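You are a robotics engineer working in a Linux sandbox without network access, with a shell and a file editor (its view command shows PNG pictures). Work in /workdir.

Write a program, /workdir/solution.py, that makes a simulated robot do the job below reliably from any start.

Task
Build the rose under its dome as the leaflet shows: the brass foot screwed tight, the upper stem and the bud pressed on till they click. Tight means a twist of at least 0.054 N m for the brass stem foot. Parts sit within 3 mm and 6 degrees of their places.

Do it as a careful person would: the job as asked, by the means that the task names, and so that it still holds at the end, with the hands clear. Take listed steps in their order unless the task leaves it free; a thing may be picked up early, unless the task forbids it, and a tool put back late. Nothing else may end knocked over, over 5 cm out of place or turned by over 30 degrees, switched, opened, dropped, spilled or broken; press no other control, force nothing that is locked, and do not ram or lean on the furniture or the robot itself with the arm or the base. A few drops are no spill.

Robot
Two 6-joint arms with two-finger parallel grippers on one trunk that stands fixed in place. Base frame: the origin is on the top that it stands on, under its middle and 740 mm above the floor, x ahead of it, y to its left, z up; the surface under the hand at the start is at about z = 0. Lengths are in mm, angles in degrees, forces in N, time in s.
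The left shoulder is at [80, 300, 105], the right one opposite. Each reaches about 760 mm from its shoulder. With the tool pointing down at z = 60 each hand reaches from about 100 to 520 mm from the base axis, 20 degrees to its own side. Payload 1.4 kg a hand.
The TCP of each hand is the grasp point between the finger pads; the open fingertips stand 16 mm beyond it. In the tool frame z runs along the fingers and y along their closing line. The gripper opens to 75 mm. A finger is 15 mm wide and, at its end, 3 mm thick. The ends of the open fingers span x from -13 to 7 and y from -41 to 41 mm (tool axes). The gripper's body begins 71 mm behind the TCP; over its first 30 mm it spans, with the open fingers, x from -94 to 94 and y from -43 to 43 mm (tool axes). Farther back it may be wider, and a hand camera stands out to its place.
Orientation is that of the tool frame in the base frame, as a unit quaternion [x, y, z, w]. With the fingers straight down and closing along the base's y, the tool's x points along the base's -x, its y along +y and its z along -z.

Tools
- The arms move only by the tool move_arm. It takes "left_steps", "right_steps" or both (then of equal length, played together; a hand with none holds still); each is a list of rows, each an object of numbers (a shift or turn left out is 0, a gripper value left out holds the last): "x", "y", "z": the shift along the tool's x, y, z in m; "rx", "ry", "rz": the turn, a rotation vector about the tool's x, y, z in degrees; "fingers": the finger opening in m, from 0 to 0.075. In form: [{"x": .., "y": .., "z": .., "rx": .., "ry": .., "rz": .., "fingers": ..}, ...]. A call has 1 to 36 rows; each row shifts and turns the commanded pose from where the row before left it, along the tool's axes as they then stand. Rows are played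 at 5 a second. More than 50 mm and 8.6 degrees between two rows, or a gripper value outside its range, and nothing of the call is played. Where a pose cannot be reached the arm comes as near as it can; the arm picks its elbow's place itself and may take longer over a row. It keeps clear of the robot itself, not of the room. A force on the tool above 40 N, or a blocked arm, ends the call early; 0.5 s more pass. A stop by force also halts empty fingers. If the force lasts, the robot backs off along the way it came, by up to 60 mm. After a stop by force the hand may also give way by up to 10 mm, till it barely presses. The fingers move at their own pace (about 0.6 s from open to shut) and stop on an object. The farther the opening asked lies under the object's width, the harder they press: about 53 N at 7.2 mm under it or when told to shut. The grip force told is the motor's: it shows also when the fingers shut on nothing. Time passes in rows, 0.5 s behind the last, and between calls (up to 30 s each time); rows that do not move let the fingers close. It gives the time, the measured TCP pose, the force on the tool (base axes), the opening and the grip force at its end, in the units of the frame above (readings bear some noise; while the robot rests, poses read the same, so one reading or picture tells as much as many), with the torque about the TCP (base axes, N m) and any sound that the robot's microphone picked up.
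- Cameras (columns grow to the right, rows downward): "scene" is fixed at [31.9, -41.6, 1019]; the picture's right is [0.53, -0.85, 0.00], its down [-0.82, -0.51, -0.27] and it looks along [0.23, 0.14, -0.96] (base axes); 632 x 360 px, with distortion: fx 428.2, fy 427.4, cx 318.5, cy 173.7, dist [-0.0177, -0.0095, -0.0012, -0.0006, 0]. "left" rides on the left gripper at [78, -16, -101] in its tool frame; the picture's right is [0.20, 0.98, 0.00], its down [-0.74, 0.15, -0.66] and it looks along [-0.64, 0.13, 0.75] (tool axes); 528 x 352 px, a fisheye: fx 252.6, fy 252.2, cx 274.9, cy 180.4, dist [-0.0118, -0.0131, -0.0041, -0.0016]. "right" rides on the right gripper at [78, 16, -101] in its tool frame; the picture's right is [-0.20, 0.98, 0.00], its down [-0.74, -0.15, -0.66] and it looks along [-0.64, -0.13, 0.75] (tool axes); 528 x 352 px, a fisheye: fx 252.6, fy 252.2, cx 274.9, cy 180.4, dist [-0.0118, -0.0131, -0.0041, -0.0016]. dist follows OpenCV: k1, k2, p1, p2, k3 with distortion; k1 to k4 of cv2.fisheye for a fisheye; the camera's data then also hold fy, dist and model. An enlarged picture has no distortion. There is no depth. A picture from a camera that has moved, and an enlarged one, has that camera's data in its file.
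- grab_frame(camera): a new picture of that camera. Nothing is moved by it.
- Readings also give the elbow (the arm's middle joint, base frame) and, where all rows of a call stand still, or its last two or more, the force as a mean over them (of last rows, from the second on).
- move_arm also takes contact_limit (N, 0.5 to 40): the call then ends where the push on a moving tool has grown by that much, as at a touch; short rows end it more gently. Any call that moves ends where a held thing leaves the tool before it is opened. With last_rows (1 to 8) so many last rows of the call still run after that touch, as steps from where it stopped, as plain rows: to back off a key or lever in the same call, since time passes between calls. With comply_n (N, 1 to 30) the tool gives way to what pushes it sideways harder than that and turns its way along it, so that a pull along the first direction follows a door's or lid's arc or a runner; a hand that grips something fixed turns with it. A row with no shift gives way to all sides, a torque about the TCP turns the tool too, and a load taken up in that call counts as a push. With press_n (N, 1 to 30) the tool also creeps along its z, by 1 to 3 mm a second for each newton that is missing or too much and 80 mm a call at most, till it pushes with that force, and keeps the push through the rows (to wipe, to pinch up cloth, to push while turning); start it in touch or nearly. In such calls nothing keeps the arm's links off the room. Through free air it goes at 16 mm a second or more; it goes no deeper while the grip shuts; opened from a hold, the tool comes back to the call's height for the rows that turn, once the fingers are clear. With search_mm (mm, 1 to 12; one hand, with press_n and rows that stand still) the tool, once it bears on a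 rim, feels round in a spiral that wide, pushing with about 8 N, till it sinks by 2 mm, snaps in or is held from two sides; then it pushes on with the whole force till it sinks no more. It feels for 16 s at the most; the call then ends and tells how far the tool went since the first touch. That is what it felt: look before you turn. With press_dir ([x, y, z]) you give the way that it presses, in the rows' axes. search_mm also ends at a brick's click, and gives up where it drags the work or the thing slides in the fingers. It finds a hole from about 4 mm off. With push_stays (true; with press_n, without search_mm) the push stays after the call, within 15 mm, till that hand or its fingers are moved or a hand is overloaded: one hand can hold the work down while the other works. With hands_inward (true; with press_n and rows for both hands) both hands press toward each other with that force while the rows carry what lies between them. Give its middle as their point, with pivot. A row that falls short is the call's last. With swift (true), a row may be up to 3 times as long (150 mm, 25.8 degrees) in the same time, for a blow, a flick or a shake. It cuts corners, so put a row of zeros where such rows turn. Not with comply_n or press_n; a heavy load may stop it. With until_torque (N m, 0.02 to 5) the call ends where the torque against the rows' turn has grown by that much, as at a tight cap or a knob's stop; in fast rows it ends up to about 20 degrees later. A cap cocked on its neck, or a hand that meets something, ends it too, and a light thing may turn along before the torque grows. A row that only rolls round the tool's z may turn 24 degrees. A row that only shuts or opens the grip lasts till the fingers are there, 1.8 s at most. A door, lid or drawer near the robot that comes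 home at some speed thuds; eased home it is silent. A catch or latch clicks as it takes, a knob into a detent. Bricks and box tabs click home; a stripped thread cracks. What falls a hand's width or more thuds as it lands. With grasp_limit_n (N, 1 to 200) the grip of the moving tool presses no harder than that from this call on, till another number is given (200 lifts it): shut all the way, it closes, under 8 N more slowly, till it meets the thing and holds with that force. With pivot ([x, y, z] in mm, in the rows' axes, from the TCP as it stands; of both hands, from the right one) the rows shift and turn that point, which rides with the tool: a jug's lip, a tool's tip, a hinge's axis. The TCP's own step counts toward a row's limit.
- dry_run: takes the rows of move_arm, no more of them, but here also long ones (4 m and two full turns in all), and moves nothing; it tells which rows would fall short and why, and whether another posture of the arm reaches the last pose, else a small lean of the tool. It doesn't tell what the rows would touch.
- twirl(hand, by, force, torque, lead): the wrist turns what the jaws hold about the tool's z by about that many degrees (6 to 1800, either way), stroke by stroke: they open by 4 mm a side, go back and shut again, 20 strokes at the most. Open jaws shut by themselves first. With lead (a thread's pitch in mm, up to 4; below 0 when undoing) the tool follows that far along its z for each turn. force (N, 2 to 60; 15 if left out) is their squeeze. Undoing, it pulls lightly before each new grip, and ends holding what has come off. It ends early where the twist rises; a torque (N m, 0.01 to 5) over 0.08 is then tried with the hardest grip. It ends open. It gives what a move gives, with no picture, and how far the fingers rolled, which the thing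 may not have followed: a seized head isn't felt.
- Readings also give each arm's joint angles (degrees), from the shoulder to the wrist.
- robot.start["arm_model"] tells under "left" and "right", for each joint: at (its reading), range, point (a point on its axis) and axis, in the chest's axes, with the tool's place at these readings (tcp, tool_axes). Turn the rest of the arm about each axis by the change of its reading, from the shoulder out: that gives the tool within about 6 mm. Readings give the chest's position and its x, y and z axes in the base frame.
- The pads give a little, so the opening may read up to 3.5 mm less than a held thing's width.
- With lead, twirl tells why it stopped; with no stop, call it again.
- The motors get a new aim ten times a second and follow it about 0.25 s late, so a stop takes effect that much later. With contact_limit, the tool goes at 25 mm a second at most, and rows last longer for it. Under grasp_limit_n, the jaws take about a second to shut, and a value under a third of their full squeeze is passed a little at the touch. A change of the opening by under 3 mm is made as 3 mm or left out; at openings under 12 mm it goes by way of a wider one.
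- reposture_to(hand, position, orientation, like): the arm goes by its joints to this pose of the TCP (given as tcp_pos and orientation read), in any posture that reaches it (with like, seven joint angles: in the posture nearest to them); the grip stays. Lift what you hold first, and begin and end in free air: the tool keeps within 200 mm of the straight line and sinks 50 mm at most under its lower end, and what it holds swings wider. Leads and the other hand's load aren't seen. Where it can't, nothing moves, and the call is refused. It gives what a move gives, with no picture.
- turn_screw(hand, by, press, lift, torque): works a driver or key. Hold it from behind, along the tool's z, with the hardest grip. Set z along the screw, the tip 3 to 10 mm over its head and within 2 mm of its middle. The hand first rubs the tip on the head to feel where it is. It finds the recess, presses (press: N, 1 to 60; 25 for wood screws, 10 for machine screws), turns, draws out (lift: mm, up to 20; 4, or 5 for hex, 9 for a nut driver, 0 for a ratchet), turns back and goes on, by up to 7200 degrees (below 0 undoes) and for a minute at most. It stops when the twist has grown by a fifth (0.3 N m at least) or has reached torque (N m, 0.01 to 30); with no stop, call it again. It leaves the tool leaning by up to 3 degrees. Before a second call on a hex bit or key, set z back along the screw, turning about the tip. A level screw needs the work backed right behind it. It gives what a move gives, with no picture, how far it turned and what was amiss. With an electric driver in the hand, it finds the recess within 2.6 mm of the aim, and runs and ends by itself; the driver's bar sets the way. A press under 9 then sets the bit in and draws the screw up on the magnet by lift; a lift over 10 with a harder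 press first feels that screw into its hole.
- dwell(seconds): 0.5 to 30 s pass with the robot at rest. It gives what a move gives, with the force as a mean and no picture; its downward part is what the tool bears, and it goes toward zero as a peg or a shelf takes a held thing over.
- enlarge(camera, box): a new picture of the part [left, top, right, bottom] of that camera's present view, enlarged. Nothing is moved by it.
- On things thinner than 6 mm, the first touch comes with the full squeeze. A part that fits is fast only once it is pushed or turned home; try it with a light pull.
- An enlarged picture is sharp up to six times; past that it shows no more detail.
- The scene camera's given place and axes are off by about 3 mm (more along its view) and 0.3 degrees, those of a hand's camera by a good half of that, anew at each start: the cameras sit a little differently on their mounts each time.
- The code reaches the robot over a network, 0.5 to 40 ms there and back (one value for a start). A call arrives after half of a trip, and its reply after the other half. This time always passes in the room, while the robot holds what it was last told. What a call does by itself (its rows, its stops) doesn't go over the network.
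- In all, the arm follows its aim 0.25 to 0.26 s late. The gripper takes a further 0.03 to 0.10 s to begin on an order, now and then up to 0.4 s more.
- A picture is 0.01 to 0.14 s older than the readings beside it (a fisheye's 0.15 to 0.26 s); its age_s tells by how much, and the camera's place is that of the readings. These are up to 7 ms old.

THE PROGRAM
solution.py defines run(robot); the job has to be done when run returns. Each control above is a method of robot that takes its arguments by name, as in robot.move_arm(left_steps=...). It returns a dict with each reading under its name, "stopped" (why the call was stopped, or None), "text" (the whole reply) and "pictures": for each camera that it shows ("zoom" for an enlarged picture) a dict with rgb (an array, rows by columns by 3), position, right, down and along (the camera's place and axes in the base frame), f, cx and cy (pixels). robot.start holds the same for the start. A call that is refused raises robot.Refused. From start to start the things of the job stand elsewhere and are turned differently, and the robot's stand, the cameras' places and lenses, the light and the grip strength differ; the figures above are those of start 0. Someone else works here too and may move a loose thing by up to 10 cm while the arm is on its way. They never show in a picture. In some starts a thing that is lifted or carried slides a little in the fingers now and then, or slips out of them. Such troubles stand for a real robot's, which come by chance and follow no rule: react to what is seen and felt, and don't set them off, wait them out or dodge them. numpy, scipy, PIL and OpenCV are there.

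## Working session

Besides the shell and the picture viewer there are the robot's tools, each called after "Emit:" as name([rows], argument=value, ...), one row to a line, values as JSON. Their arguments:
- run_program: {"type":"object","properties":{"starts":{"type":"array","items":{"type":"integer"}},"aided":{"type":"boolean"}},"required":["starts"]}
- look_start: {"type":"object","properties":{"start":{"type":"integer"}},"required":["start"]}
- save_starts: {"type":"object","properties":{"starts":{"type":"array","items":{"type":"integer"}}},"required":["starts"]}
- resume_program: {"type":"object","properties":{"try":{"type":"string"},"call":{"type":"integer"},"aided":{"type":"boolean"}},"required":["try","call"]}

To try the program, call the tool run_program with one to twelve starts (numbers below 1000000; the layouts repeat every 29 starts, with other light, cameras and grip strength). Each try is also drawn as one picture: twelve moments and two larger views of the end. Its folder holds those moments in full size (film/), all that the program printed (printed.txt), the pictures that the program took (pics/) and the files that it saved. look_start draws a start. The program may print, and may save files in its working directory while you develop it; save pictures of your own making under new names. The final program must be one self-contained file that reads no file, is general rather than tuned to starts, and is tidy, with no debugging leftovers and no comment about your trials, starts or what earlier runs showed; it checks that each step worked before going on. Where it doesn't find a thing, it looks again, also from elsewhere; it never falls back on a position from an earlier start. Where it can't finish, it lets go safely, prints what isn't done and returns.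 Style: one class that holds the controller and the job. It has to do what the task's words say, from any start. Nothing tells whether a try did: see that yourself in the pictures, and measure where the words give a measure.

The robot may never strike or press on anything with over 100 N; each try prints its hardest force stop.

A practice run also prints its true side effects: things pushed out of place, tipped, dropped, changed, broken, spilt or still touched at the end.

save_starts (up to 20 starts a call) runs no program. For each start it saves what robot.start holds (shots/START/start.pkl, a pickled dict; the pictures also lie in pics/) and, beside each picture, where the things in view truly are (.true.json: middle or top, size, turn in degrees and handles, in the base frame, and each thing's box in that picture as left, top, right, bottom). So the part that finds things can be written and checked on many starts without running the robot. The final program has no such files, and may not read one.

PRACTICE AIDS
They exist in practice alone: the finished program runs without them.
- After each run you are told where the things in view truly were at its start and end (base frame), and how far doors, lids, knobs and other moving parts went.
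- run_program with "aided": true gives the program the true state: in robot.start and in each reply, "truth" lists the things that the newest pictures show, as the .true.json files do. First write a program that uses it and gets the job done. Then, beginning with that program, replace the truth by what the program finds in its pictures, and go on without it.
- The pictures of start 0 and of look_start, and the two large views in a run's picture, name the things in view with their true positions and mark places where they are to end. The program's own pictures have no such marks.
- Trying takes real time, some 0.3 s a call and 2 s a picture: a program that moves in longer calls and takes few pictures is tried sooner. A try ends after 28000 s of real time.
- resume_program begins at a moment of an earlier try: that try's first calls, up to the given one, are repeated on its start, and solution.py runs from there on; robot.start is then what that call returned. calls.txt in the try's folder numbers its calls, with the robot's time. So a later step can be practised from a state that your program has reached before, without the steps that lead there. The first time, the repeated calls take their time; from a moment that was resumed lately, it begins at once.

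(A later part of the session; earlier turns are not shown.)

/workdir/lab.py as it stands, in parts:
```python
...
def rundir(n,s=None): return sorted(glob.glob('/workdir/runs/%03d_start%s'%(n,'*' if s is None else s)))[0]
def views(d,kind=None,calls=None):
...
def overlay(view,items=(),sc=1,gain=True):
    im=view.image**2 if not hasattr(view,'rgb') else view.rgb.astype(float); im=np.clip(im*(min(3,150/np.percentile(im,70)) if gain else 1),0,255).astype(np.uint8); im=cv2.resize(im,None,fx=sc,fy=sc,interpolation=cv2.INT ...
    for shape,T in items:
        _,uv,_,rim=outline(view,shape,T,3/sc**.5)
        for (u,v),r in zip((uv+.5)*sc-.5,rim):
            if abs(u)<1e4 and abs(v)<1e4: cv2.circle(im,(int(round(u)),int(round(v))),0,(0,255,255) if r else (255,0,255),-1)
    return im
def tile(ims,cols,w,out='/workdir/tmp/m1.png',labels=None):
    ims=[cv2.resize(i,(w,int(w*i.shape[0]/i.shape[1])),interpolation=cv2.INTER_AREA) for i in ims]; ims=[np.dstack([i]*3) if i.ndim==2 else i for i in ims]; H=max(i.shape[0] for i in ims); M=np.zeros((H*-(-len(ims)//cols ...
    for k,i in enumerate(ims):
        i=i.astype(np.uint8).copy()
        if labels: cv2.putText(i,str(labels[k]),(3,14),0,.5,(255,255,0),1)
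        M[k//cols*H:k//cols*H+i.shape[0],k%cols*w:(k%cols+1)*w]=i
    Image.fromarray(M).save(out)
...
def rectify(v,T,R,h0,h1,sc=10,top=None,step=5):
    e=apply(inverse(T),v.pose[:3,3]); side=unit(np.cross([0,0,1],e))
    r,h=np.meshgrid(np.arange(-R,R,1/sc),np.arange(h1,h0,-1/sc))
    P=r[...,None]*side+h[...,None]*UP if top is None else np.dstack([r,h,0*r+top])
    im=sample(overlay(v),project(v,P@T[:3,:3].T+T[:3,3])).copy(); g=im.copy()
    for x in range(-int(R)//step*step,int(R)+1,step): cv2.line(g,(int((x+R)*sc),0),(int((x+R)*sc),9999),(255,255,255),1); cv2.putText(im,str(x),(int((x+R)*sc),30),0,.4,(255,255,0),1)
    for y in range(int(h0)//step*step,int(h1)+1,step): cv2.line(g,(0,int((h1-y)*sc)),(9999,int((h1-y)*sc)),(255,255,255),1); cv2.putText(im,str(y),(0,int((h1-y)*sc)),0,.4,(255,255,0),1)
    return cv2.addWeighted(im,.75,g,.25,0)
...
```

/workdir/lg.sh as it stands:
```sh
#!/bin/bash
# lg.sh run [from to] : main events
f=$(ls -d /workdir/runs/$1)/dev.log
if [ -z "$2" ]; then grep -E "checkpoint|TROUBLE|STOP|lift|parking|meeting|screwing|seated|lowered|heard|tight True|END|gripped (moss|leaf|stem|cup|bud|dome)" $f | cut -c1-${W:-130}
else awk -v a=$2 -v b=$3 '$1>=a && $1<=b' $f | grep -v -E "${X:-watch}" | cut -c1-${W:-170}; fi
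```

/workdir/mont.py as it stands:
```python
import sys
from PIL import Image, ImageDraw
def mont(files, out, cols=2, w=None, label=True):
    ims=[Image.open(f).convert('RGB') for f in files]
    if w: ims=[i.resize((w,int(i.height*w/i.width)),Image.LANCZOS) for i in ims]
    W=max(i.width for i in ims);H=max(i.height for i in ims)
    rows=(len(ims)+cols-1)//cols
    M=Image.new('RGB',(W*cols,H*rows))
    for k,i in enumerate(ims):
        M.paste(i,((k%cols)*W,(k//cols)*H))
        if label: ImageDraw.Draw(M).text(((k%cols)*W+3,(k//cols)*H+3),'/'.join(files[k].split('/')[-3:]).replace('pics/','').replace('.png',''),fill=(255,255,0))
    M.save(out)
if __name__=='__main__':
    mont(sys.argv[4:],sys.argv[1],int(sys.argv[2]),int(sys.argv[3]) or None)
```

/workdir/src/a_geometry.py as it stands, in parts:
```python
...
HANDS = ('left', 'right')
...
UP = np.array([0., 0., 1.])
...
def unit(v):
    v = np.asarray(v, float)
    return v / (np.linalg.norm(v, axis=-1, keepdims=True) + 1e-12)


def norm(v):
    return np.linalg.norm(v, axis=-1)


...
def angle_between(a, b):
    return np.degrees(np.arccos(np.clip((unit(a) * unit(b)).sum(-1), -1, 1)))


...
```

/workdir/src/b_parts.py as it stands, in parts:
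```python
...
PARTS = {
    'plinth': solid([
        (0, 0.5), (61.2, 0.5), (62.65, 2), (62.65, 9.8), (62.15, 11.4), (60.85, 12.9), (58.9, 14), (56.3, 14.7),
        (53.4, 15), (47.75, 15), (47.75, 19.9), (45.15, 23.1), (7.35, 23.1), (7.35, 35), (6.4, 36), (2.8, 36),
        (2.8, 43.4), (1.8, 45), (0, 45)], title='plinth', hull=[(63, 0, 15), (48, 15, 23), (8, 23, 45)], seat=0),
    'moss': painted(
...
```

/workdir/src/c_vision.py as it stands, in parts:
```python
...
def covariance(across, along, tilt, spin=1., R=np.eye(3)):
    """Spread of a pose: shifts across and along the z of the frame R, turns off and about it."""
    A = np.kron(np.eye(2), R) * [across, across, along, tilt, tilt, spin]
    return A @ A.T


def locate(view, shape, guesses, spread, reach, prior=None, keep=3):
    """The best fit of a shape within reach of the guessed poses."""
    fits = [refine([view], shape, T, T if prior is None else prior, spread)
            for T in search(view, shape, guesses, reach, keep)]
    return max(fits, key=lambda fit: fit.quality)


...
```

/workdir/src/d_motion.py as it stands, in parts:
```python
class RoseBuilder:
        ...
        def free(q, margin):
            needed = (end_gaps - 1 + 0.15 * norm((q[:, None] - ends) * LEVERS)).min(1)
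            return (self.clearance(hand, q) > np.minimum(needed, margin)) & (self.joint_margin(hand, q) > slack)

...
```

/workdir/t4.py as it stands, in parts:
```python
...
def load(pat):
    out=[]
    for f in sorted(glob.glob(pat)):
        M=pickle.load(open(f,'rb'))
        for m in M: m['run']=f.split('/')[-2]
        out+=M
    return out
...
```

Emit:
run_program(starts=[30,32,34,37,39,40,43], aided=true)

```text
start 30: the program ran to its end; ended at 2205 s after 1049 calls; force stops 0; side effects: none; picture: runs/045_start30/film.png
truly, at the start (base frame, mm): round plinth middle [310.0, -64.0, 32.0], turned -93.0 degrees; moss ring middle [302.0, 46.0, 15.0], turned 77.0 degrees; leaf trio middle [275.0, 237.0, 16.0], turned 135.0 degrees; petal cup middle [403.0, 82.0, 23.0], turned 143.0 degrees; clear dome middle [405.0, -204.0, 100.0], turned -93.0 degrees; brass stem foot middle [268.0, -148.0, 16.0], turned 163.0 degrees; upper stem middle [171.0, -264.0, 8.0], turned -102.0 degrees; inner bud middle [377.0, 316.0, 20.0], turned -95.0 degrees; rose dome board middle [340.0, -66.0, 9.0], turned -93.0 degrees; kraft stock box middle [688.0, 304.0, 23.0], turned -88.0 degrees; kraft stock box middle [688.0, 396.0, 23.0], turned -94.0 degrees; rose dome leaflet middle [610.0, 3.0, 133.0], turned -89.0 degrees; kraft stock box middle [688.0, 488.0, 23.0], turned -87.0 degrees
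truly, at the end (base frame, mm): round plinth middle [311.0, -65.0, 32.0], turned -94.0 degrees; moss ring middle [311.0, -64.0, 38.0], turned 80.0 degrees; leaf trio middle [318.0, -63.0, 88.0], turned 10.0 degrees; petal cup middle [310.0, -65.0, 133.0], turned 115.0 degrees; clear dome middle [308.0, -53.0, 118.0], turned -69.0 degrees; brass stem foot middle [311.0, -65.0, 73.0], turned 2.0 degrees; upper stem middle [311.0, -65.0, 114.0], turned -124.0 degrees; inner bud middle [311.0, -65.0, 147.0], turned -164.0 degrees; rose dome board middle [341.0, -66.0, 9.0], turned -93.0 degrees
1049  2205 END ['moss', 'foot', 'leaf', 'stem', 'cup', 'bud', 'dome']

start 32: the program ran to its end; ended at 2605 s after 1241 calls; force stops 0; side effects: none; picture: runs/045_start32/film.png
truly, at the start (base frame, mm): round plinth middle [274.0, 12.0, 32.0], turned -87.0 degrees; moss ring middle [221.0, 144.0, 15.0], turned -87.0 degrees; leaf trio middle [252.0, 292.0, 16.0], turned 117.0 degrees; petal cup middle [305.0, 141.0, 23.0], turned 29.0 degrees; clear dome middle [365.0, -128.0, 100.0], turned -17.0 degrees; brass stem foot middle [376.0, -17.0, 16.0], turned -25.0 degrees; upper stem middle [239.0, -234.0, 18.0], turned -18.0 degrees; inner bud middle [407.0, 165.0, 29.0], turned -147.0 degrees; kraft stock box middle [638.0, 354.0, 23.0], turned -88.0 degrees; kraft stock box middle [638.0, 446.0, 23.0], turned -94.0 degrees; rose dome board middle [304.0, 14.0, 9.0], turned -87.0 degrees; rose dome leaflet middle [570.0, 0.0, 133.0], turned -90.0 degrees; kraft stock box middle [638.0, 538.0, 23.0], turned -87.0 degrees
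truly, at the end (base frame, mm): round plinth middle [275.0, 14.0, 32.0], turned -89.0 degrees; moss ring middle [276.0, 15.0, 38.0], turned -65.0 degrees; leaf trio middle [276.0, 22.0, 88.0], turned 85.0 degrees; petal cup middle [275.0, 15.0, 133.0], turned -6.0 degrees; clear dome middle [275.0, 14.0, 115.0], turned 2.0 degrees; brass stem foot middle [275.0, 14.0, 73.0], turned -126.0 degrees; upper stem middle [275.0, 14.0, 114.0], turned 171.0 degrees; inner bud middle [275.0, 14.0, 147.0], turned 176.0 degrees
899  1924 TROUBLE the bud did not click
961  2049 TROUBLE the bud is not where it was
1241  2604 END ['moss', 'foot', 'leaf', 'stem', 'cup', 'bud', 'dome']

start 34: the program ran to its end; ended at 2196 s after 1048 calls; force stops 0; side effects: none; picture: runs/045_start34/film.png
truly, at the start (base frame, mm): round plinth middle [295.0, -66.0, 32.0], turned -87.0 degrees; moss ring middle [263.0, 60.0, 15.0], turned -51.0 degrees; leaf trio middle [256.0, 160.0, 16.0], turned -67.0 degrees; petal cup middle [388.0, 85.0, 23.0], turned -134.0 degrees; clear dome middle [402.0, -194.0, 100.0], turned -88.0 degrees; brass stem foot middle [397.0, -87.0, 16.0], turned 63.0 degrees; upper stem middle [177.0, 9.0, 10.0], turned 135.0 degrees; inner bud middle [350.0, 223.0, 29.0], turned -33.0 degrees; rose dome board middle [324.0, -65.0, 9.0], turned -87.0 degrees; kraft stock box middle [688.0, 304.0, 23.0], turned -88.0 degrees; kraft stock box middle [688.0, 396.0, 23.0], turned -94.0 degrees; rose dome leaflet middle [606.0, -45.0, 133.0], turned -92.0 degrees; kraft stock box middle [688.0, 488.0, 23.0], turned -87.0 degrees; wreath board middle [475.0, 495.0, -250.0], turned -90.0 degrees
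truly, at the end (base frame, mm): round plinth middle [295.0, -66.0, 32.0], turned -89.0 degrees; moss ring middle [294.0, -66.0, 38.0], turned -131.0 degrees; leaf trio middle [289.0, -72.0, 88.0], turned -130.0 degrees; petal cup middle [294.0, -66.0, 133.0], turned -140.0 degrees; clear dome middle [294.0, -66.0, 115.0], turned -57.0 degrees; brass stem foot middle [295.0, -66.0, 73.0], turned 105.0 degrees; upper stem middle [295.0, -66.0, 114.0], turned 143.0 degrees; inner bud middle [295.0, -66.0, 147.0], turned -176.0 degrees; rose dome board middle [325.0, -65.0, 9.0], turned -87.0 degrees
837  1771 TROUBLE the fingers missed the bud
844  1783 TROUBLE the bud is not where it was
1048  2196 END ['moss', 'foot', 'leaf', 'stem', 'cup', 'bud', 'dome']

start 37: the program ran to its end; ended at 2197 s after 1034 calls; force stops 0; side effects: none; picture: runs/045_start37/film.png
truly, at the start (base frame, mm): round plinth middle [262.0, -2.0, 32.0], turned -88.0 degrees; moss ring middle [214.0, 132.0, 15.0], turned -88.0 degrees; leaf trio middle [331.0, 242.0, 17.0], turned -23.0 degrees; petal cup middle [324.0, 135.0, 23.0], turned -88.0 degrees; clear dome middle [357.0, -149.0, 100.0], turned 44.0 degrees; brass stem foot middle [227.0, -140.0, 16.0], turned -177.0 degrees; inner bud middle [408.0, 156.0, 29.0], turned -83.0 degrees; kraft stock box middle [638.0, 354.0, 23.0], turned -88.0 degrees; rose dome leaflet middle [568.0, -67.0, 133.0], turned -90.0 degrees; kraft stock box middle [638.0, 446.0, 23.0], turned -94.0 degrees; rose dome board middle [292.0, -1.0, 9.0], turned -88.0 degrees; kraft stock box middle [638.0, 538.0, 23.0], turned -87.0 degrees
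truly, at the end (base frame, mm): round plinth middle [263.0, -3.0, 32.0], turned -89.0 degrees; moss ring middle [262.0, -2.0, 38.0], turned 49.0 degrees; leaf trio middle [256.0, -7.0, 88.0], turned -147.0 degrees; petal cup middle [263.0, -3.0, 133.0], turned -69.0 degrees; clear dome middle [262.0, -2.0, 115.0], turned 74.0 degrees; brass stem foot middle [263.0, -3.0, 73.0], turned 179.0 degrees; upper stem middle [263.0, -3.0, 114.0], turned -137.0 degrees; inner bud middle [263.0, -3.0, 147.0], turned -47.0 degrees; rose dome leaflet middle [568.0, -67.0, 133.0], turned -90.0 degrees
797  1722 TROUBLE the fingers missed the bud
803  1735 TROUBLE the bud is not where it was
1034  2197 END ['moss', 'foot', 'leaf', 'stem', 'cup', 'bud', 'dome']

start 39: the program ran to its end; ended at 1916 s after 929 calls; force stops 0; side effects: none; picture: runs/045_start39/film.png
truly, at the start (base frame, mm): round plinth middle [295.0, 51.0, 32.0], turned -88.0 degrees; moss ring middle [266.0, 206.0, 15.0], turned 152.0 degrees; leaf trio middle [387.0, 440.0, 7.0], turned 70.0 degrees; petal cup middle [384.0, 166.0, 23.0], turned -171.0 degrees; clear dome middle [401.0, -81.0, 100.0], turned -88.0 degrees; brass stem foot middle [308.0, -72.0, 16.0], turned -141.0 degrees; upper stem middle [240.0, -197.0, 18.0], turned 165.0 degrees; inner bud middle [290.0, 387.0, 20.0], turned -93.0 degrees; rose dome board middle [325.0, 52.0, 9.0], turned -88.0 degrees; kraft stock box middle [688.0, 404.0, 23.0], turned -88.0 degrees; rose dome leaflet middle [594.0, 14.0, 133.0], turned -91.0 degrees; kraft stock box middle [688.0, 496.0, 23.0], turned -94.0 degrees; kraft stock box middle [688.0, 588.0, 23.0], turned -87.0 degrees
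truly, at the end (base frame, mm): round plinth middle [295.0, 52.0, 32.0], turned -89.0 degrees; moss ring middle [295.0, 51.0, 38.0], turned 79.0 degrees; leaf trio middle [302.0, 55.0, 88.0], turned 21.0 degrees; petal cup middle [295.0, 51.0, 133.0], turned 170.0 degrees; clear dome middle [296.0, 51.0, 115.0], turned -98.0 degrees; brass stem foot middle [295.0, 52.0, 73.0], turned 148.0 degrees; upper stem middle [295.0, 52.0, 114.0], turned -53.0 degrees; inner bud middle [295.0, 52.0, 147.0], turned -166.0 degrees; rose dome board middle [326.0, 52.0, 9.0], turned -88.0 degrees
929  1916 END ['moss', 'foot', 'leaf', 'stem', 'cup', 'bud', 'dome']

start 40: the program ran to its end; ended at 2036 s after 972 calls; force stops 0; side effects: none; picture: runs/045_start40/film.png
truly, at the start (base frame, mm): round plinth middle [394.0, 18.0, 32.0], turned -101.0 degrees; moss ring middle [278.0, 149.0, 15.0], turned -97.0 degrees; leaf trio middle [383.0, 233.0, 16.0], turned -7.0 degrees; petal cup middle [369.0, 154.0, 23.0], turned -5.0 degrees; clear dome middle [391.0, -138.0, 100.0], turned -97.0 degrees; brass stem foot middle [278.0, 16.0, 16.0], turned -127.0 degrees; upper stem middle [192.0, -128.0, 18.0], turned -25.0 degrees; inner bud middle [473.0, 179.0, 29.0], turned 63.0 degrees; kraft stock box middle [688.0, 354.0, 23.0], turned -88.0 degrees; rose dome board middle [336.0, 5.0, 9.0], turned -97.0 degrees; kraft stock box middle [688.0, 446.0, 23.0], turned -94.0 degrees; rose dome leaflet middle [620.0, 0.0, 133.0], turned -90.0 degrees; kraft stock box middle [688.0, 538.0, 23.0], turned -87.0 degrees
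truly, at the end (base frame, mm): round plinth middle [395.0, 18.0, 32.0], turned -102.0 degrees; moss ring middle [395.0, 19.0, 38.0], turned 122.0 degrees; leaf trio middle [402.0, 22.0, 88.0], turned 29.0 degrees; petal cup middle [395.0, 18.0, 133.0], turned -21.0 degrees; clear dome middle [396.0, 18.0, 115.0], turned -87.0 degrees; brass stem foot middle [395.0, 18.0, 73.0], turned -49.0 degrees; upper stem middle [395.0, 18.0, 114.0], turned 115.0 degrees; inner bud middle [395.0, 18.0, 147.0], turned 46.0 degrees
972  2036 END ['moss', 'foot', 'leaf', 'stem', 'cup', 'bud', 'dome']

start 43: the program ran to its end; ended at 1971 s after 943 calls; force stops 0; side effects: none; picture: runs/045_start43/film.png
truly, at the start (base frame, mm): round plinth middle [260.0, 50.0, 32.0], turned -90.0 degrees; moss ring middle [215.0, 185.0, 15.0], turned -90.0 degrees; leaf trio middle [271.0, 288.0, 16.0], turned 64.0 degrees; petal cup middle [290.0, 167.0, 23.0], turned 83.0 degrees; clear dome middle [362.0, -85.0, 100.0], turned -90.0 degrees; brass stem foot middle [286.0, -95.0, 16.0], turned 126.0 degrees; upper stem middle [274.0, -175.0, 17.0], turned 112.0 degrees; inner bud middle [357.0, 348.0, 29.0], turned -149.0 degrees; kraft stock box middle [638.0, 404.0, 23.0], turned -88.0 degrees; rose dome board middle [290.0, 50.0, 9.0], turned -90.0 degrees; rose dome leaflet middle [571.0, 51.0, 133.0], turned -91.0 degrees; kraft stock box middle [638.0, 496.0, 23.0], turned -94.0 degrees; kraft stock box middle [638.0, 588.0, 23.0], turned -87.0 degrees
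truly, at the end (base frame, mm): round plinth middle [261.0, 49.0, 32.0], turned -95.0 degrees; moss ring middle [261.0, 50.0, 38.0], turned -123.0 degrees; leaf trio middle [269.0, 50.0, 88.0], turned 8.0 degrees; petal cup middle [261.0, 49.0, 133.0], turned 54.0 degrees; clear dome middle [261.0, 48.0, 115.0], turned -71.0 degrees; brass stem foot middle [261.0, 49.0, 73.0], turned 87.0 degrees; upper stem middle [261.0, 49.0, 114.0], turned 175.0 degrees; inner bud middle [261.0, 49.0, 147.0], turned 171.0 degrees; rose dome board middle [290.0, 50.0, 9.0], turned -90.0 degrees
774  1632 TROUBLE out of reach for the left arm
943  1971 END ['moss', 'foot', 'leaf', 'stem', 'cup', 'bud', 'dome']
```

```bash
cd /workdir; n=$(grep "checkpoint dome" runs/045_start30/dev.log | awk '{print $1}'); W=175 ./lg.sh 045_start30 $n 1100 | sed 's/shown [0-9.]* //'
```

```text
925  1971 checkpoint dome 925
933  1988 lift dome right tilt 53 score 28.91 direct True
941  2003 measure dome right q 0.58 like 0.00 [ 405.56 -203.04   10.66] tilt 0.13 shift [ 3.8  -1.09 -0.63] turn 0.31
943  2006 measure dome right q 0.54 like 0.00 [ 405.53 -203.5    10.1 ] tilt 0.62 shift [-0.04 -0.46 -0.56] turn 0.75
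949  2019 gripped dome right 22.70 miss [-0.4  -0.4  -0.79]
951  2023 load dome right q 0.51 like 0.00 [ 400.1  -204.09   44.3 ] tilt 0.89 shift [1.77 1.08 0.06] turn 1.03
962  2046 load dome left q 0.62 like 0.00 [307.24 -67.08 193.73] tilt 1.48 shift [-0.05 -0.93  0.51] turn 1.22
963  2046 base 0.57 0.81 [-0.5  -1.23  1.42]
963  2046 offset dome [ -2.6   -2.67 167.94] 1.48
966  2052 load dome left q 0.69 like 0.00 [306.61 -69.37 183.64] tilt 2.45 shift [-2.47 -4.8  -0.1 ] turn 1.65
967  2052 base 0.55 0.81 [-0.05 -0.24  0.2 ]
967  2052 offset dome [ -3.15  -4.87 157.55] 2.45
976  2071 load dome left q 0.68 like 0.00 [310.52 -64.94 182.38] tilt 1.03 shift [ 1.07 -0.8  -0.74] turn 0.25
977  2071 base 0.56 0.81 [ 0.6   1.28 -0.36]
977  2071 offset dome [  0.13  -1.78 156.59] 1.03
979  2075 load dome left q 0.60 like 0.00 [314.   -58.25 188.92] tilt 1.30 shift [1.59 3.73 0.3 ] turn 1.26
980  2075 base 0.56 0.81 [ 0.06 -0.48 -0.37]
980  2075 offset dome [  3.57   5.3  163.45] 1.30
985  2085 load dome left q 0.60 like 0.00 [310.71 -62.27 187.85] tilt 0.71 shift [0.17 1.33 0.29] turn 0.34
986  2085 base 0.56 0.81 [-0.2  -0.26  0.04]
986  2085 offset dome [  0.48   1.41 162.26] 0.71
989  2094 load dome left q 0.60 like 0.00 [307.52 -69.77 121.41] tilt 2.22 shift [-2.06 -5.62 -2.51] turn 1.63
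990  2094 base 0.54 0.81 [ 0.45  0.16 -0.17]
990  2094 offset dome [-3.15 -6.28 95.95] 2.22
994  2102 load dome left q 0.63 like 0.00 [309.5  -65.14 123.58] tilt 2.03 shift [-0.1  -1.04 -0.69] turn 0.91
995  2102 base 0.53 0.82 [0.02 0.02 0.03]
995  2102 offset dome [-1.17 -1.72 98.07] 2.03
1001  2114 load dome left q 0.63 like 0.00 [310.23 -63.61 125.45] tilt 0.28 shift [ 0.22  0.05 -0.01] turn 0.12
1002  2114 base 0.53 0.81 [-0.08 -0.08 -0.08]
1002  2114 offset dome [-0.37 -0.15 99.99] 0.28
1003  2114 load dome left q 0.65 like 0.00 [310.15 -63.52 125.42] tilt 0.28 shift [-0.09  0.09 -0.03] turn 0.00
1004  2114 base 0.54 0.81 [ 0.02 -0.02 -0.01]
1004  2114 offset dome [-0.47 -0.11 99.92] 0.28
1006  2121 load dome left q 0.61 like 0.00 [310.19 -65.44  71.85] tilt 0.19 shift [-0.29 -1.02 -1.62] turn 0.71
1007  2121 base 0.50 0.81 [-0.69 -0.66  0.04]
1007  2121 offset dome [ 0.27 -1.4  46.28] 0.19
1008  2121 load dome left q 0.61 like 0.00 [310.2  -65.31  71.76] tilt 0.36 shift [ 0.01  0.13 -0.09] turn 0.19
1009  2121 base 0.50 0.81 [ 0.04 -0.    0.02]
1009  2121 offset dome [ 0.25 -1.3  46.16] 0.36
1012  2130 load dome left q 0.55 like 0.00 [310.28 -63.84  38.93] tilt 0.24 shift [0.47 0.38 0.09] turn 0.29
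1013  2130 base 0.43 0.81 [ 0.27 -0.29  0.13]
1013  2130 offset dome [ 0.06  0.39 13.15] 0.24
1014  2134   down 0 [-0.84  0.03  8.85] ft [0.2, -1.4, -2.6]
1015  2136   down 0 [ 0.28 -0.3   6.58] ft [-0.9, -1.3, -1.4]
1016  2139   down 0 [-0.17  0.69  3.04] ft [0.6, -1.5, -1.6]
1017  2141   down 0 [-0.68  0.93  0.75] ft [-0.3, -2.1, -2.9]
1017  2141 lowered dome 0.75
1022  2150 base 0.40 0.81 [ 0.26  0.11 -0.29]
1023  2150 measure dome left q 0.51 like 0.00 [310.18 -59.48  25.87] tilt 0.71 shift [-0.3   4.63 -0.67] turn 0.71
1023  2150 seated dome [-0.3   4.63  0.38] 0.71
1040  2183 base 0.46 0.81 [ 1.99  1.39 -1.09]
1041  2183 measure dome left q 0.49 like 0.00 [314.11 -65.32  18.95] tilt 2.03 shift [ 1.76 -2.48 -6.92] turn 2.36
1041  2183 seated dome [ 1.72 -2.51 -5.47] 2.36
1049  2205 END ['moss', 'foot', 'leaf', 'stem', 'cup', 'bud', 'dome']
```

View /workdir/runs/045_start30/film.png

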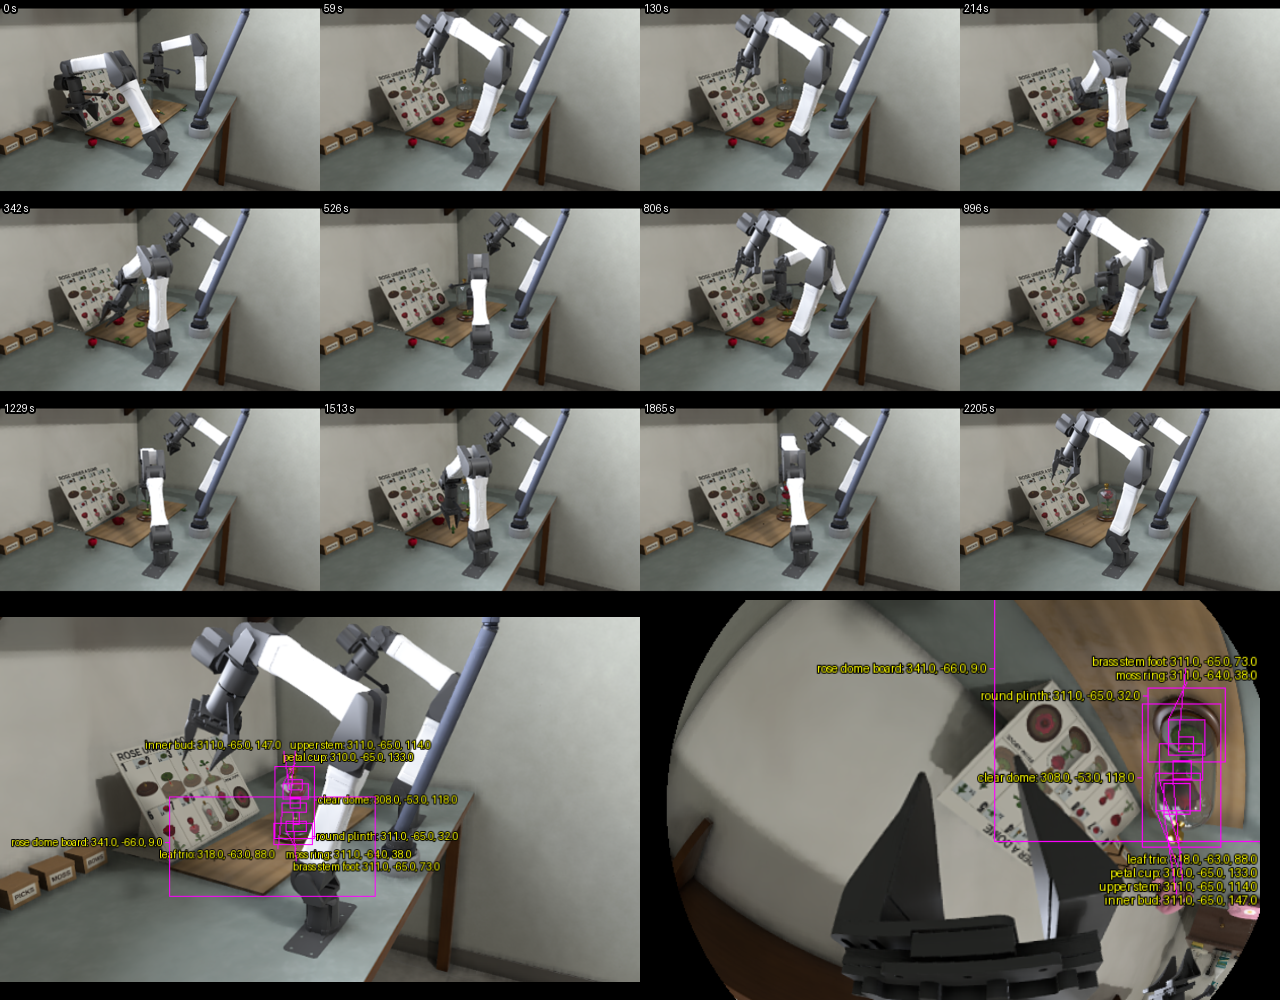

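```bash
cd /workdir; cat > tmp/dome.py <<'EOF'
exec(open('/workdir/lab.py').read())
import re
for r in sys.argv[1:]:
  d='/workdir/runs/'+r; print(r); L=open(d+'/dev.log').read().split('\n'); pl=None
  for l in L:
    m=re.match(r' *(\d+) +\d+ (offset|seated) dome \[(.*)\] (\S+)',l)
    if m:
        c=int(m[1]); v=pickle.load(open(d+'/view%04d.pk'%c,'rb')); t=v['truth']; e=np.array(m[3].split(),float)
        tr_=np.array(t['dome']['centre'])-t['plinth']['centre']-[0,0,83.]
        ray=unit((np.r_[t['plinth']['centre']]-v['pose'][:3,3])*[1,1,0])
        print(c,m[2][:3],'est',e,'tilt',m[4],'| true mid',tr_,'tilt',t['dome']['tilt'],'| along %.1f'%((tr_-e)@ray),'dist %.0f el %.0f'%(norm(t['plinth']['centre']-v['pose'][:3,3]),90-angle_between(v['pose'][:3,3]-t['plinth']['centre'],UP)))
EOF
python tmp/dome.py 045_start30; cd runs/045_start30; python ../../mont.py ../../tmp/m1.png 4 400 v0985*load* v1008*load* v1012*load* $(ls v1013*base* | head -1) $(ls v1022*base*) v1023* v1040*base* v1041*
```

```text
045_start30
963 off est [ -2.6   -2.67 167.94] tilt 1.48 | true mid [ -3.  -5. 169.] tilt 1 | along 2.1 dist 385 el 39
967 off est [ -3.15  -4.87 157.55] tilt 2.45 | true mid [ -2.   0. 158.] tilt 2 | along -4.4 dist 385 el 39
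977 off est [  0.13  -1.78 156.59] tilt 1.03 | true mid [ -1.   3. 158.] tilt 1 | along -4.9 dist 385 el 39
980 off est [  3.57   5.3  163.45] tilt 1.30 | true mid [ -1.   6. 165.] tilt 0 | along -1.9 dist 384 el 39
986 off est [  0.48   1.41 162.26] tilt 0.71 | true mid [ -3.   1. 163.] tilt 1 | along -0.5 dist 384 el 39
990 off est [-3.15 -6.28 95.95] tilt 2.22 | true mid [-3.  0. 99.] tilt 2 | along -6.0 dist 384 el 39
995 off est [-1.17 -1.72 98.07] tilt 2.03 | true mid [ -2.   6. 102.] tilt 1 | along -7.7 dist 384 el 39
1002 off est [-0.37 -0.15 99.99] tilt 0.28 | true mid [ -4.   6. 104.] tilt 2 | along -6.9 dist 384 el 39
1004 off est [-0.47 -0.11 99.92] tilt 0.28 | true mid [ -4.   6. 104.] tilt 2 | along -6.8 dist 384 el 39
1007 off est [ 0.27 -1.4  46.28] tilt 0.19 | true mid [-4.  6. 52.] tilt 2 | along -8.3 dist 383 el 39
1009 off est [ 0.25 -1.3  46.16] tilt 0.36 | true mid [-4.  5. 52.] tilt 2 | along -7.2 dist 383 el 39
1013 off est [ 0.06  0.39 13.15] tilt 0.24 | true mid [-3.  7. 19.] tilt 2 | along -7.2 dist 383 el 39
1023 sea est [-0.3   4.63  0.38] tilt 0.71 | true mid [-3. 12.  3.] tilt 5 | along -7.8 dist 383 el 39
1041 sea est [ 1.72 -2.51 -5.47] tilt 2.36 | true mid [-3. 12.  3.] tilt 5 | along -15.1 dist 302 el 32
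```

View /workdir/tmp/m1.png

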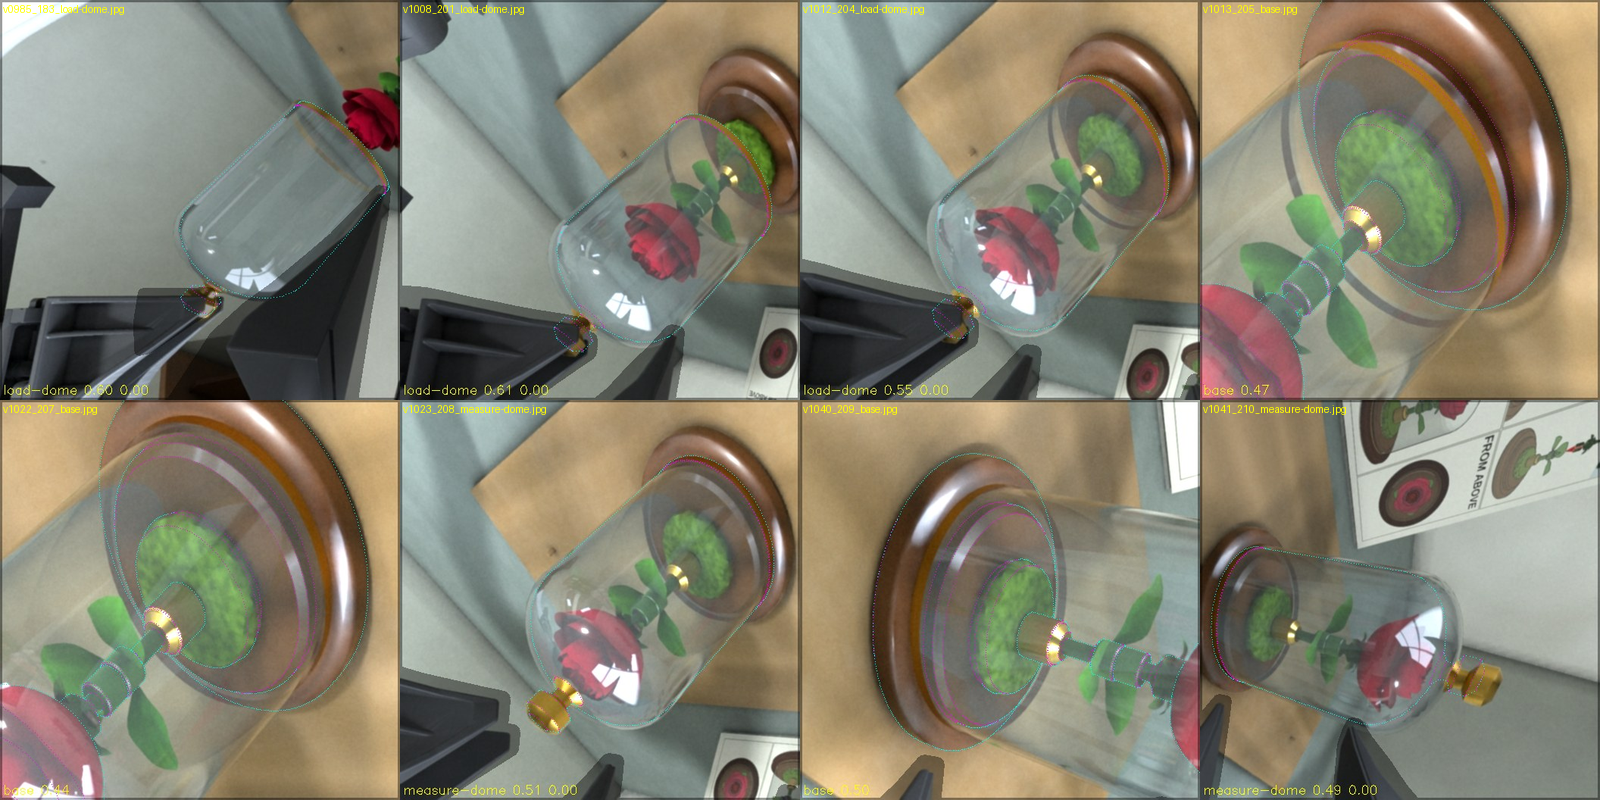

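```bash
cd /workdir; python tmp/dome.py 044_start31 044_start35 044_start42 045_start32 045_start34 045_start37 045_start39 045_start40 045_start43 | awk '/start/{print;n=0;next}{n++; a[n]=$0; if(n==1||$2=="sea"){ if($2=="sea") print a[n-1]; print}}'
```

```text
044_start31
822 off est [ -3.53   5.22 165.59] tilt 1.97 | true mid [ -2.   3. 166.] tilt 1 | along -2.5 dist 384 el 43
870 off est [-0.1  -0.21 14.31] tilt 0.49 | true mid [-1.  0. 13.] tilt 1 | along 0.4 dist 380 el 43
881 sea est [ 0.79 -0.53  0.01] tilt 0.34 | true mid [ 1. -1.  0.] tilt 0 | along -0.5 dist 380 el 43
044_start35
952 off est [ -5.07  -7.3  167.32] tilt 2.73 | true mid [ -3.  -5. 167.] tilt 2 | along -2.3 dist 360 el 35
983 off est [-0.55  0.95 14.21] tilt 0.16 | true mid [ 0.  2. 15.] tilt 0 | along -1.1 dist 358 el 35
994 sea est [0.83 1.41 0.84] tilt 0.54 | true mid [1. 0. 0.] tilt 0 | along 1.4 dist 357 el 35
044_start42
898 off est [ -8.6   -3.38 173.12] tilt 2.43 | true mid [ -6.  -3. 173.] tilt 2 | along -0.9 dist 382 el 38
930 off est [-0.43  0.03 13.55] tilt 0.67 | true mid [ 0.  1. 14.] tilt 0 | along -1.0 dist 382 el 38
940 sea est [-0.99  1.08  1.05] tilt 0.37 | true mid [-1.  0.  0.] tilt 0 | along 1.1 dist 381 el 38
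045_start32
1192 off est [ -4.21  -4.46 169.34] tilt 1.05 | true mid [ -3.  -3. 170.] tilt 1 | along -1.2 dist 377 el 44
1227 off est [ 0.83  0.23 14.8 ] tilt 1.49 | true mid [ 0.  1. 14.] tilt 1 | along -0.9 dist 375 el 44
1237 sea est [ 0.04 -0.71 -0.65] tilt 0.89 | true mid [0. 0. 0.] tilt 0 | along -0.7 dist 375 el 44
045_start34
996 off est [ -4.68  -5.13 163.81] tilt 3.07 | true mid [ -4.   0. 166.] tilt 2 | along -4.4 dist 393 el 44
1033 off est [-0.37 -0.12 14.11] tilt 0.57 | true mid [-1.  0. 15.] tilt 0 | along -0.4 dist 392 el 44
1043 sea est [-1.18  0.51 -0.64] tilt 1.54 | true mid [-1.  0.  0.] tilt 0 | along 0.5 dist 391 el 44
045_start37
966 off est [ -4.49  -3.05 161.74] tilt 2.20 | true mid [ -2.  -4. 161.] tilt 2 | along 1.2 dist 369 el 34
1020 off est [ 0.5  -0.59 13.42] tilt 0.61 | true mid [ 0.  1. 14.] tilt 0 | along -1.6 dist 367 el 34
1030 sea est [-1.21  3.08  0.86] tilt 0.83 | true mid [-1.  1.  0.] tilt 0 | along 2.1 dist 367 el 34
045_start39
869 off est [ -5.34   4.41 168.21] tilt 1.62 | true mid [ -4.   2. 168.] tilt 1 | along -2.2 dist 375 el 40
914 off est [-0.94 -0.42 13.41] tilt 0.32 | true mid [-1. -1. 13.] tilt 0 | along -0.6 dist 373 el 40
925 sea est [ 0.7  -1.76  1.34] tilt 0.29 | true mid [ 1. -1.  0.] tilt 0 | along 0.8 dist 372 el 40
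045_start40
910 off est [ -4.8    4.68 165.23] tilt 1.56 | true mid [ -3.   3. 165.] tilt 1 | along -0.8 dist 369 el 36
955 off est [-0.38  0.12 13.03] tilt 0.26 | true mid [ 0.  1. 13.] tilt 1 | along 1.0 dist 367 el 36
964 sea est [ 0.65 -1.25  1.14] tilt 0.02 | true mid [1. 0. 0.] tilt 0 | along 1.3 dist 366 el 36
045_start43
894 off est [ -3.17  -7.64 167.15] tilt 3.15 | true mid [  1.  -3. 168.] tilt 3 | along -4.2 dist 352 el 48
930 off est [-0.21 -0.68 13.31] tilt 0.60 | true mid [ 0.  0. 13.] tilt 1 | along -0.7 dist 350 el 48
939 sea est [ 0.21 -0.38  1.09] tilt 0.14 | true mid [ 0. -1.  0.] tilt 0 | along 0.6 dist 350 el 48
```

```bash
cd /workdir; cat > tmp/t1.py <<'EOF'
exec(open('/workdir/lab.py').read())
vs=views(rundir(45,30),'zoom',[1008,1041]); 
ims=[overlay(v,[],2)[a:a+700,b:b+800] for v,a,b in ((vs[0],150,256),(vs[1],200,0))]
tile(ims,2,800)
EOF
python tmp/t1.py
```

```text
(no output)
```

View /workdir/tmp/m1.png

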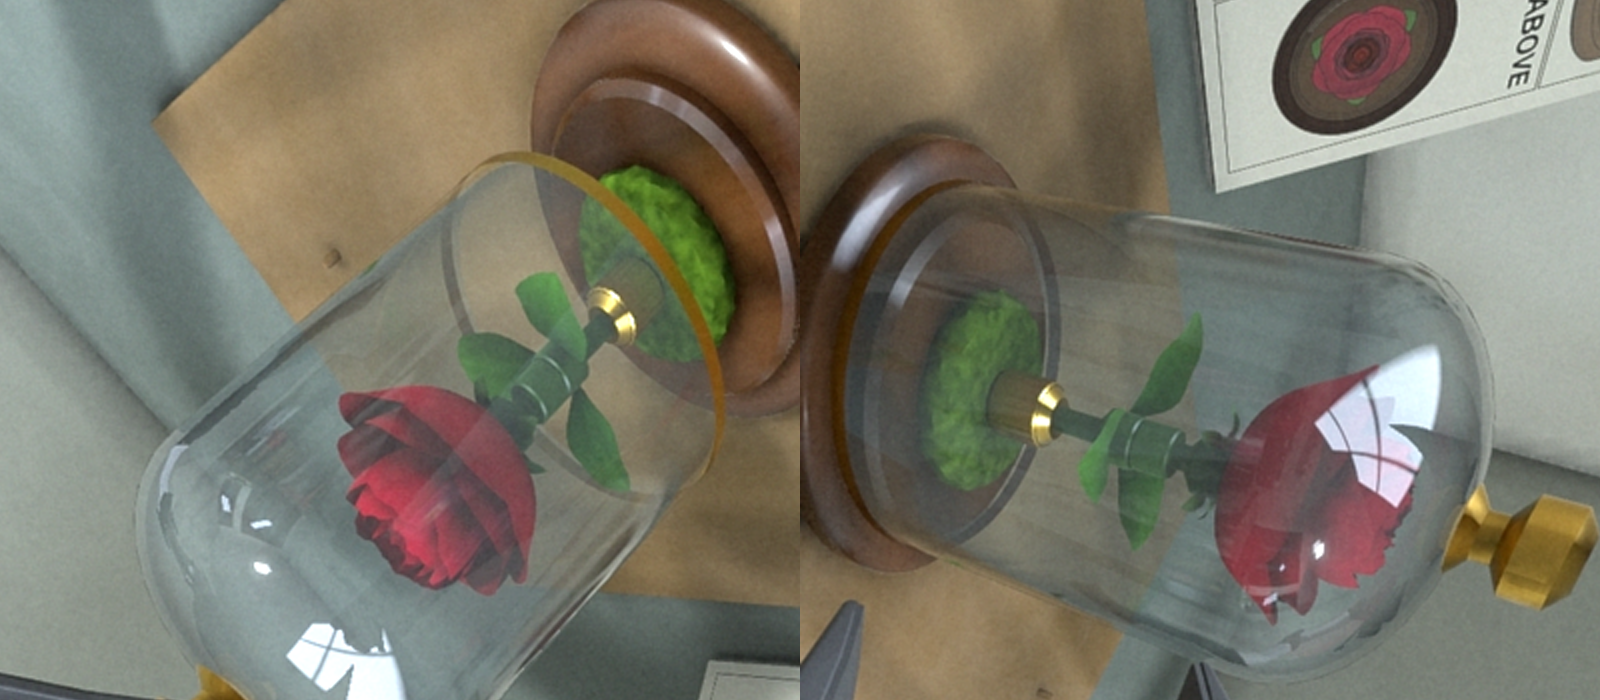

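```bash
cd /workdir; cat > tmp/d0.py <<'EOF'
exec(open('/workdir/lab.py').read())
import re
DATA=[]
for r in ('044_start31 044_start35 044_start42 045_start30 045_start32 045_start34 045_start37 045_start39 045_start40 045_start43').split():
    d='/workdir/runs/'+r; L=open(d+'/dev.log').read().split('\n'); ev=[]
    c0=[int(l.split()[0]) for l in L if 'checkpoint dome' in l][0]
    for l in L:
        m=re.match(r' *(\d+) +\d+ (load|measure) dome (\w+)',l)
        if m and int(m[1])>c0: ev.append((int(m[1]),m[2],m[3]))
    vs={v.call:v for v in views(d,'zoom',set([e[0] for e in ev]))}
    for c,k,h in ev:
        v=vs[c]; v.kind=k; v.run=r; nx=sorted(f for f in glob.glob(d+'/view*.pk') if int(f[-7:-3])>c)
        v.next=pickle.load(open(nx[0],'rb')) if nx else None; v.image=None; v.free=v.free.astype(np.uint8); DATA.append(v)
pickle.dump(DATA,open('/workdir/tmp/domes.pk','wb')); print(len(DATA))
EOF
python tmp/d0.py; cat > tmp/d1.py <<'EOF'
exec(open('/workdir/lab.py').read())
DATA=pickle.load(open('/workdir/tmp/domes.pk','rb'))
def prep(v):
    v.image=cv2.GaussianBlur(np.sqrt(v.rgb.astype(np.float32)),(0,0),.8); v.free=v.free.astype(np.float32); v.edges=None; return v
def holder(v): return next((h for h in HANDS if v.held[h]),None)
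EOF
cat > tmp/d2.py <<'EOF'
exec(open('/workdir/tmp/d1.py').read())
ims=[]
for v in DATA:
    if v.kind=='measure' and not holder(v) and 'dome' not in v.built and 'bud' in v.built and norm(v.things['dome'][:2,3]-v.things['plinth'][:2,3])<10 and v.run!='045_start30':
        prep(v); T=v.things['dome']; f=locate(v,PARTS['dome'],[T],covariance(1,1,.5),3,T); T=f.pose
        ims.append(rectify(v,T,62,100,186,6,step=10)[:,:,:]); 
        if len(ims)==3: break
tile(ims,2,800)
EOF
python tmp/d2.py
```

```text
138
```

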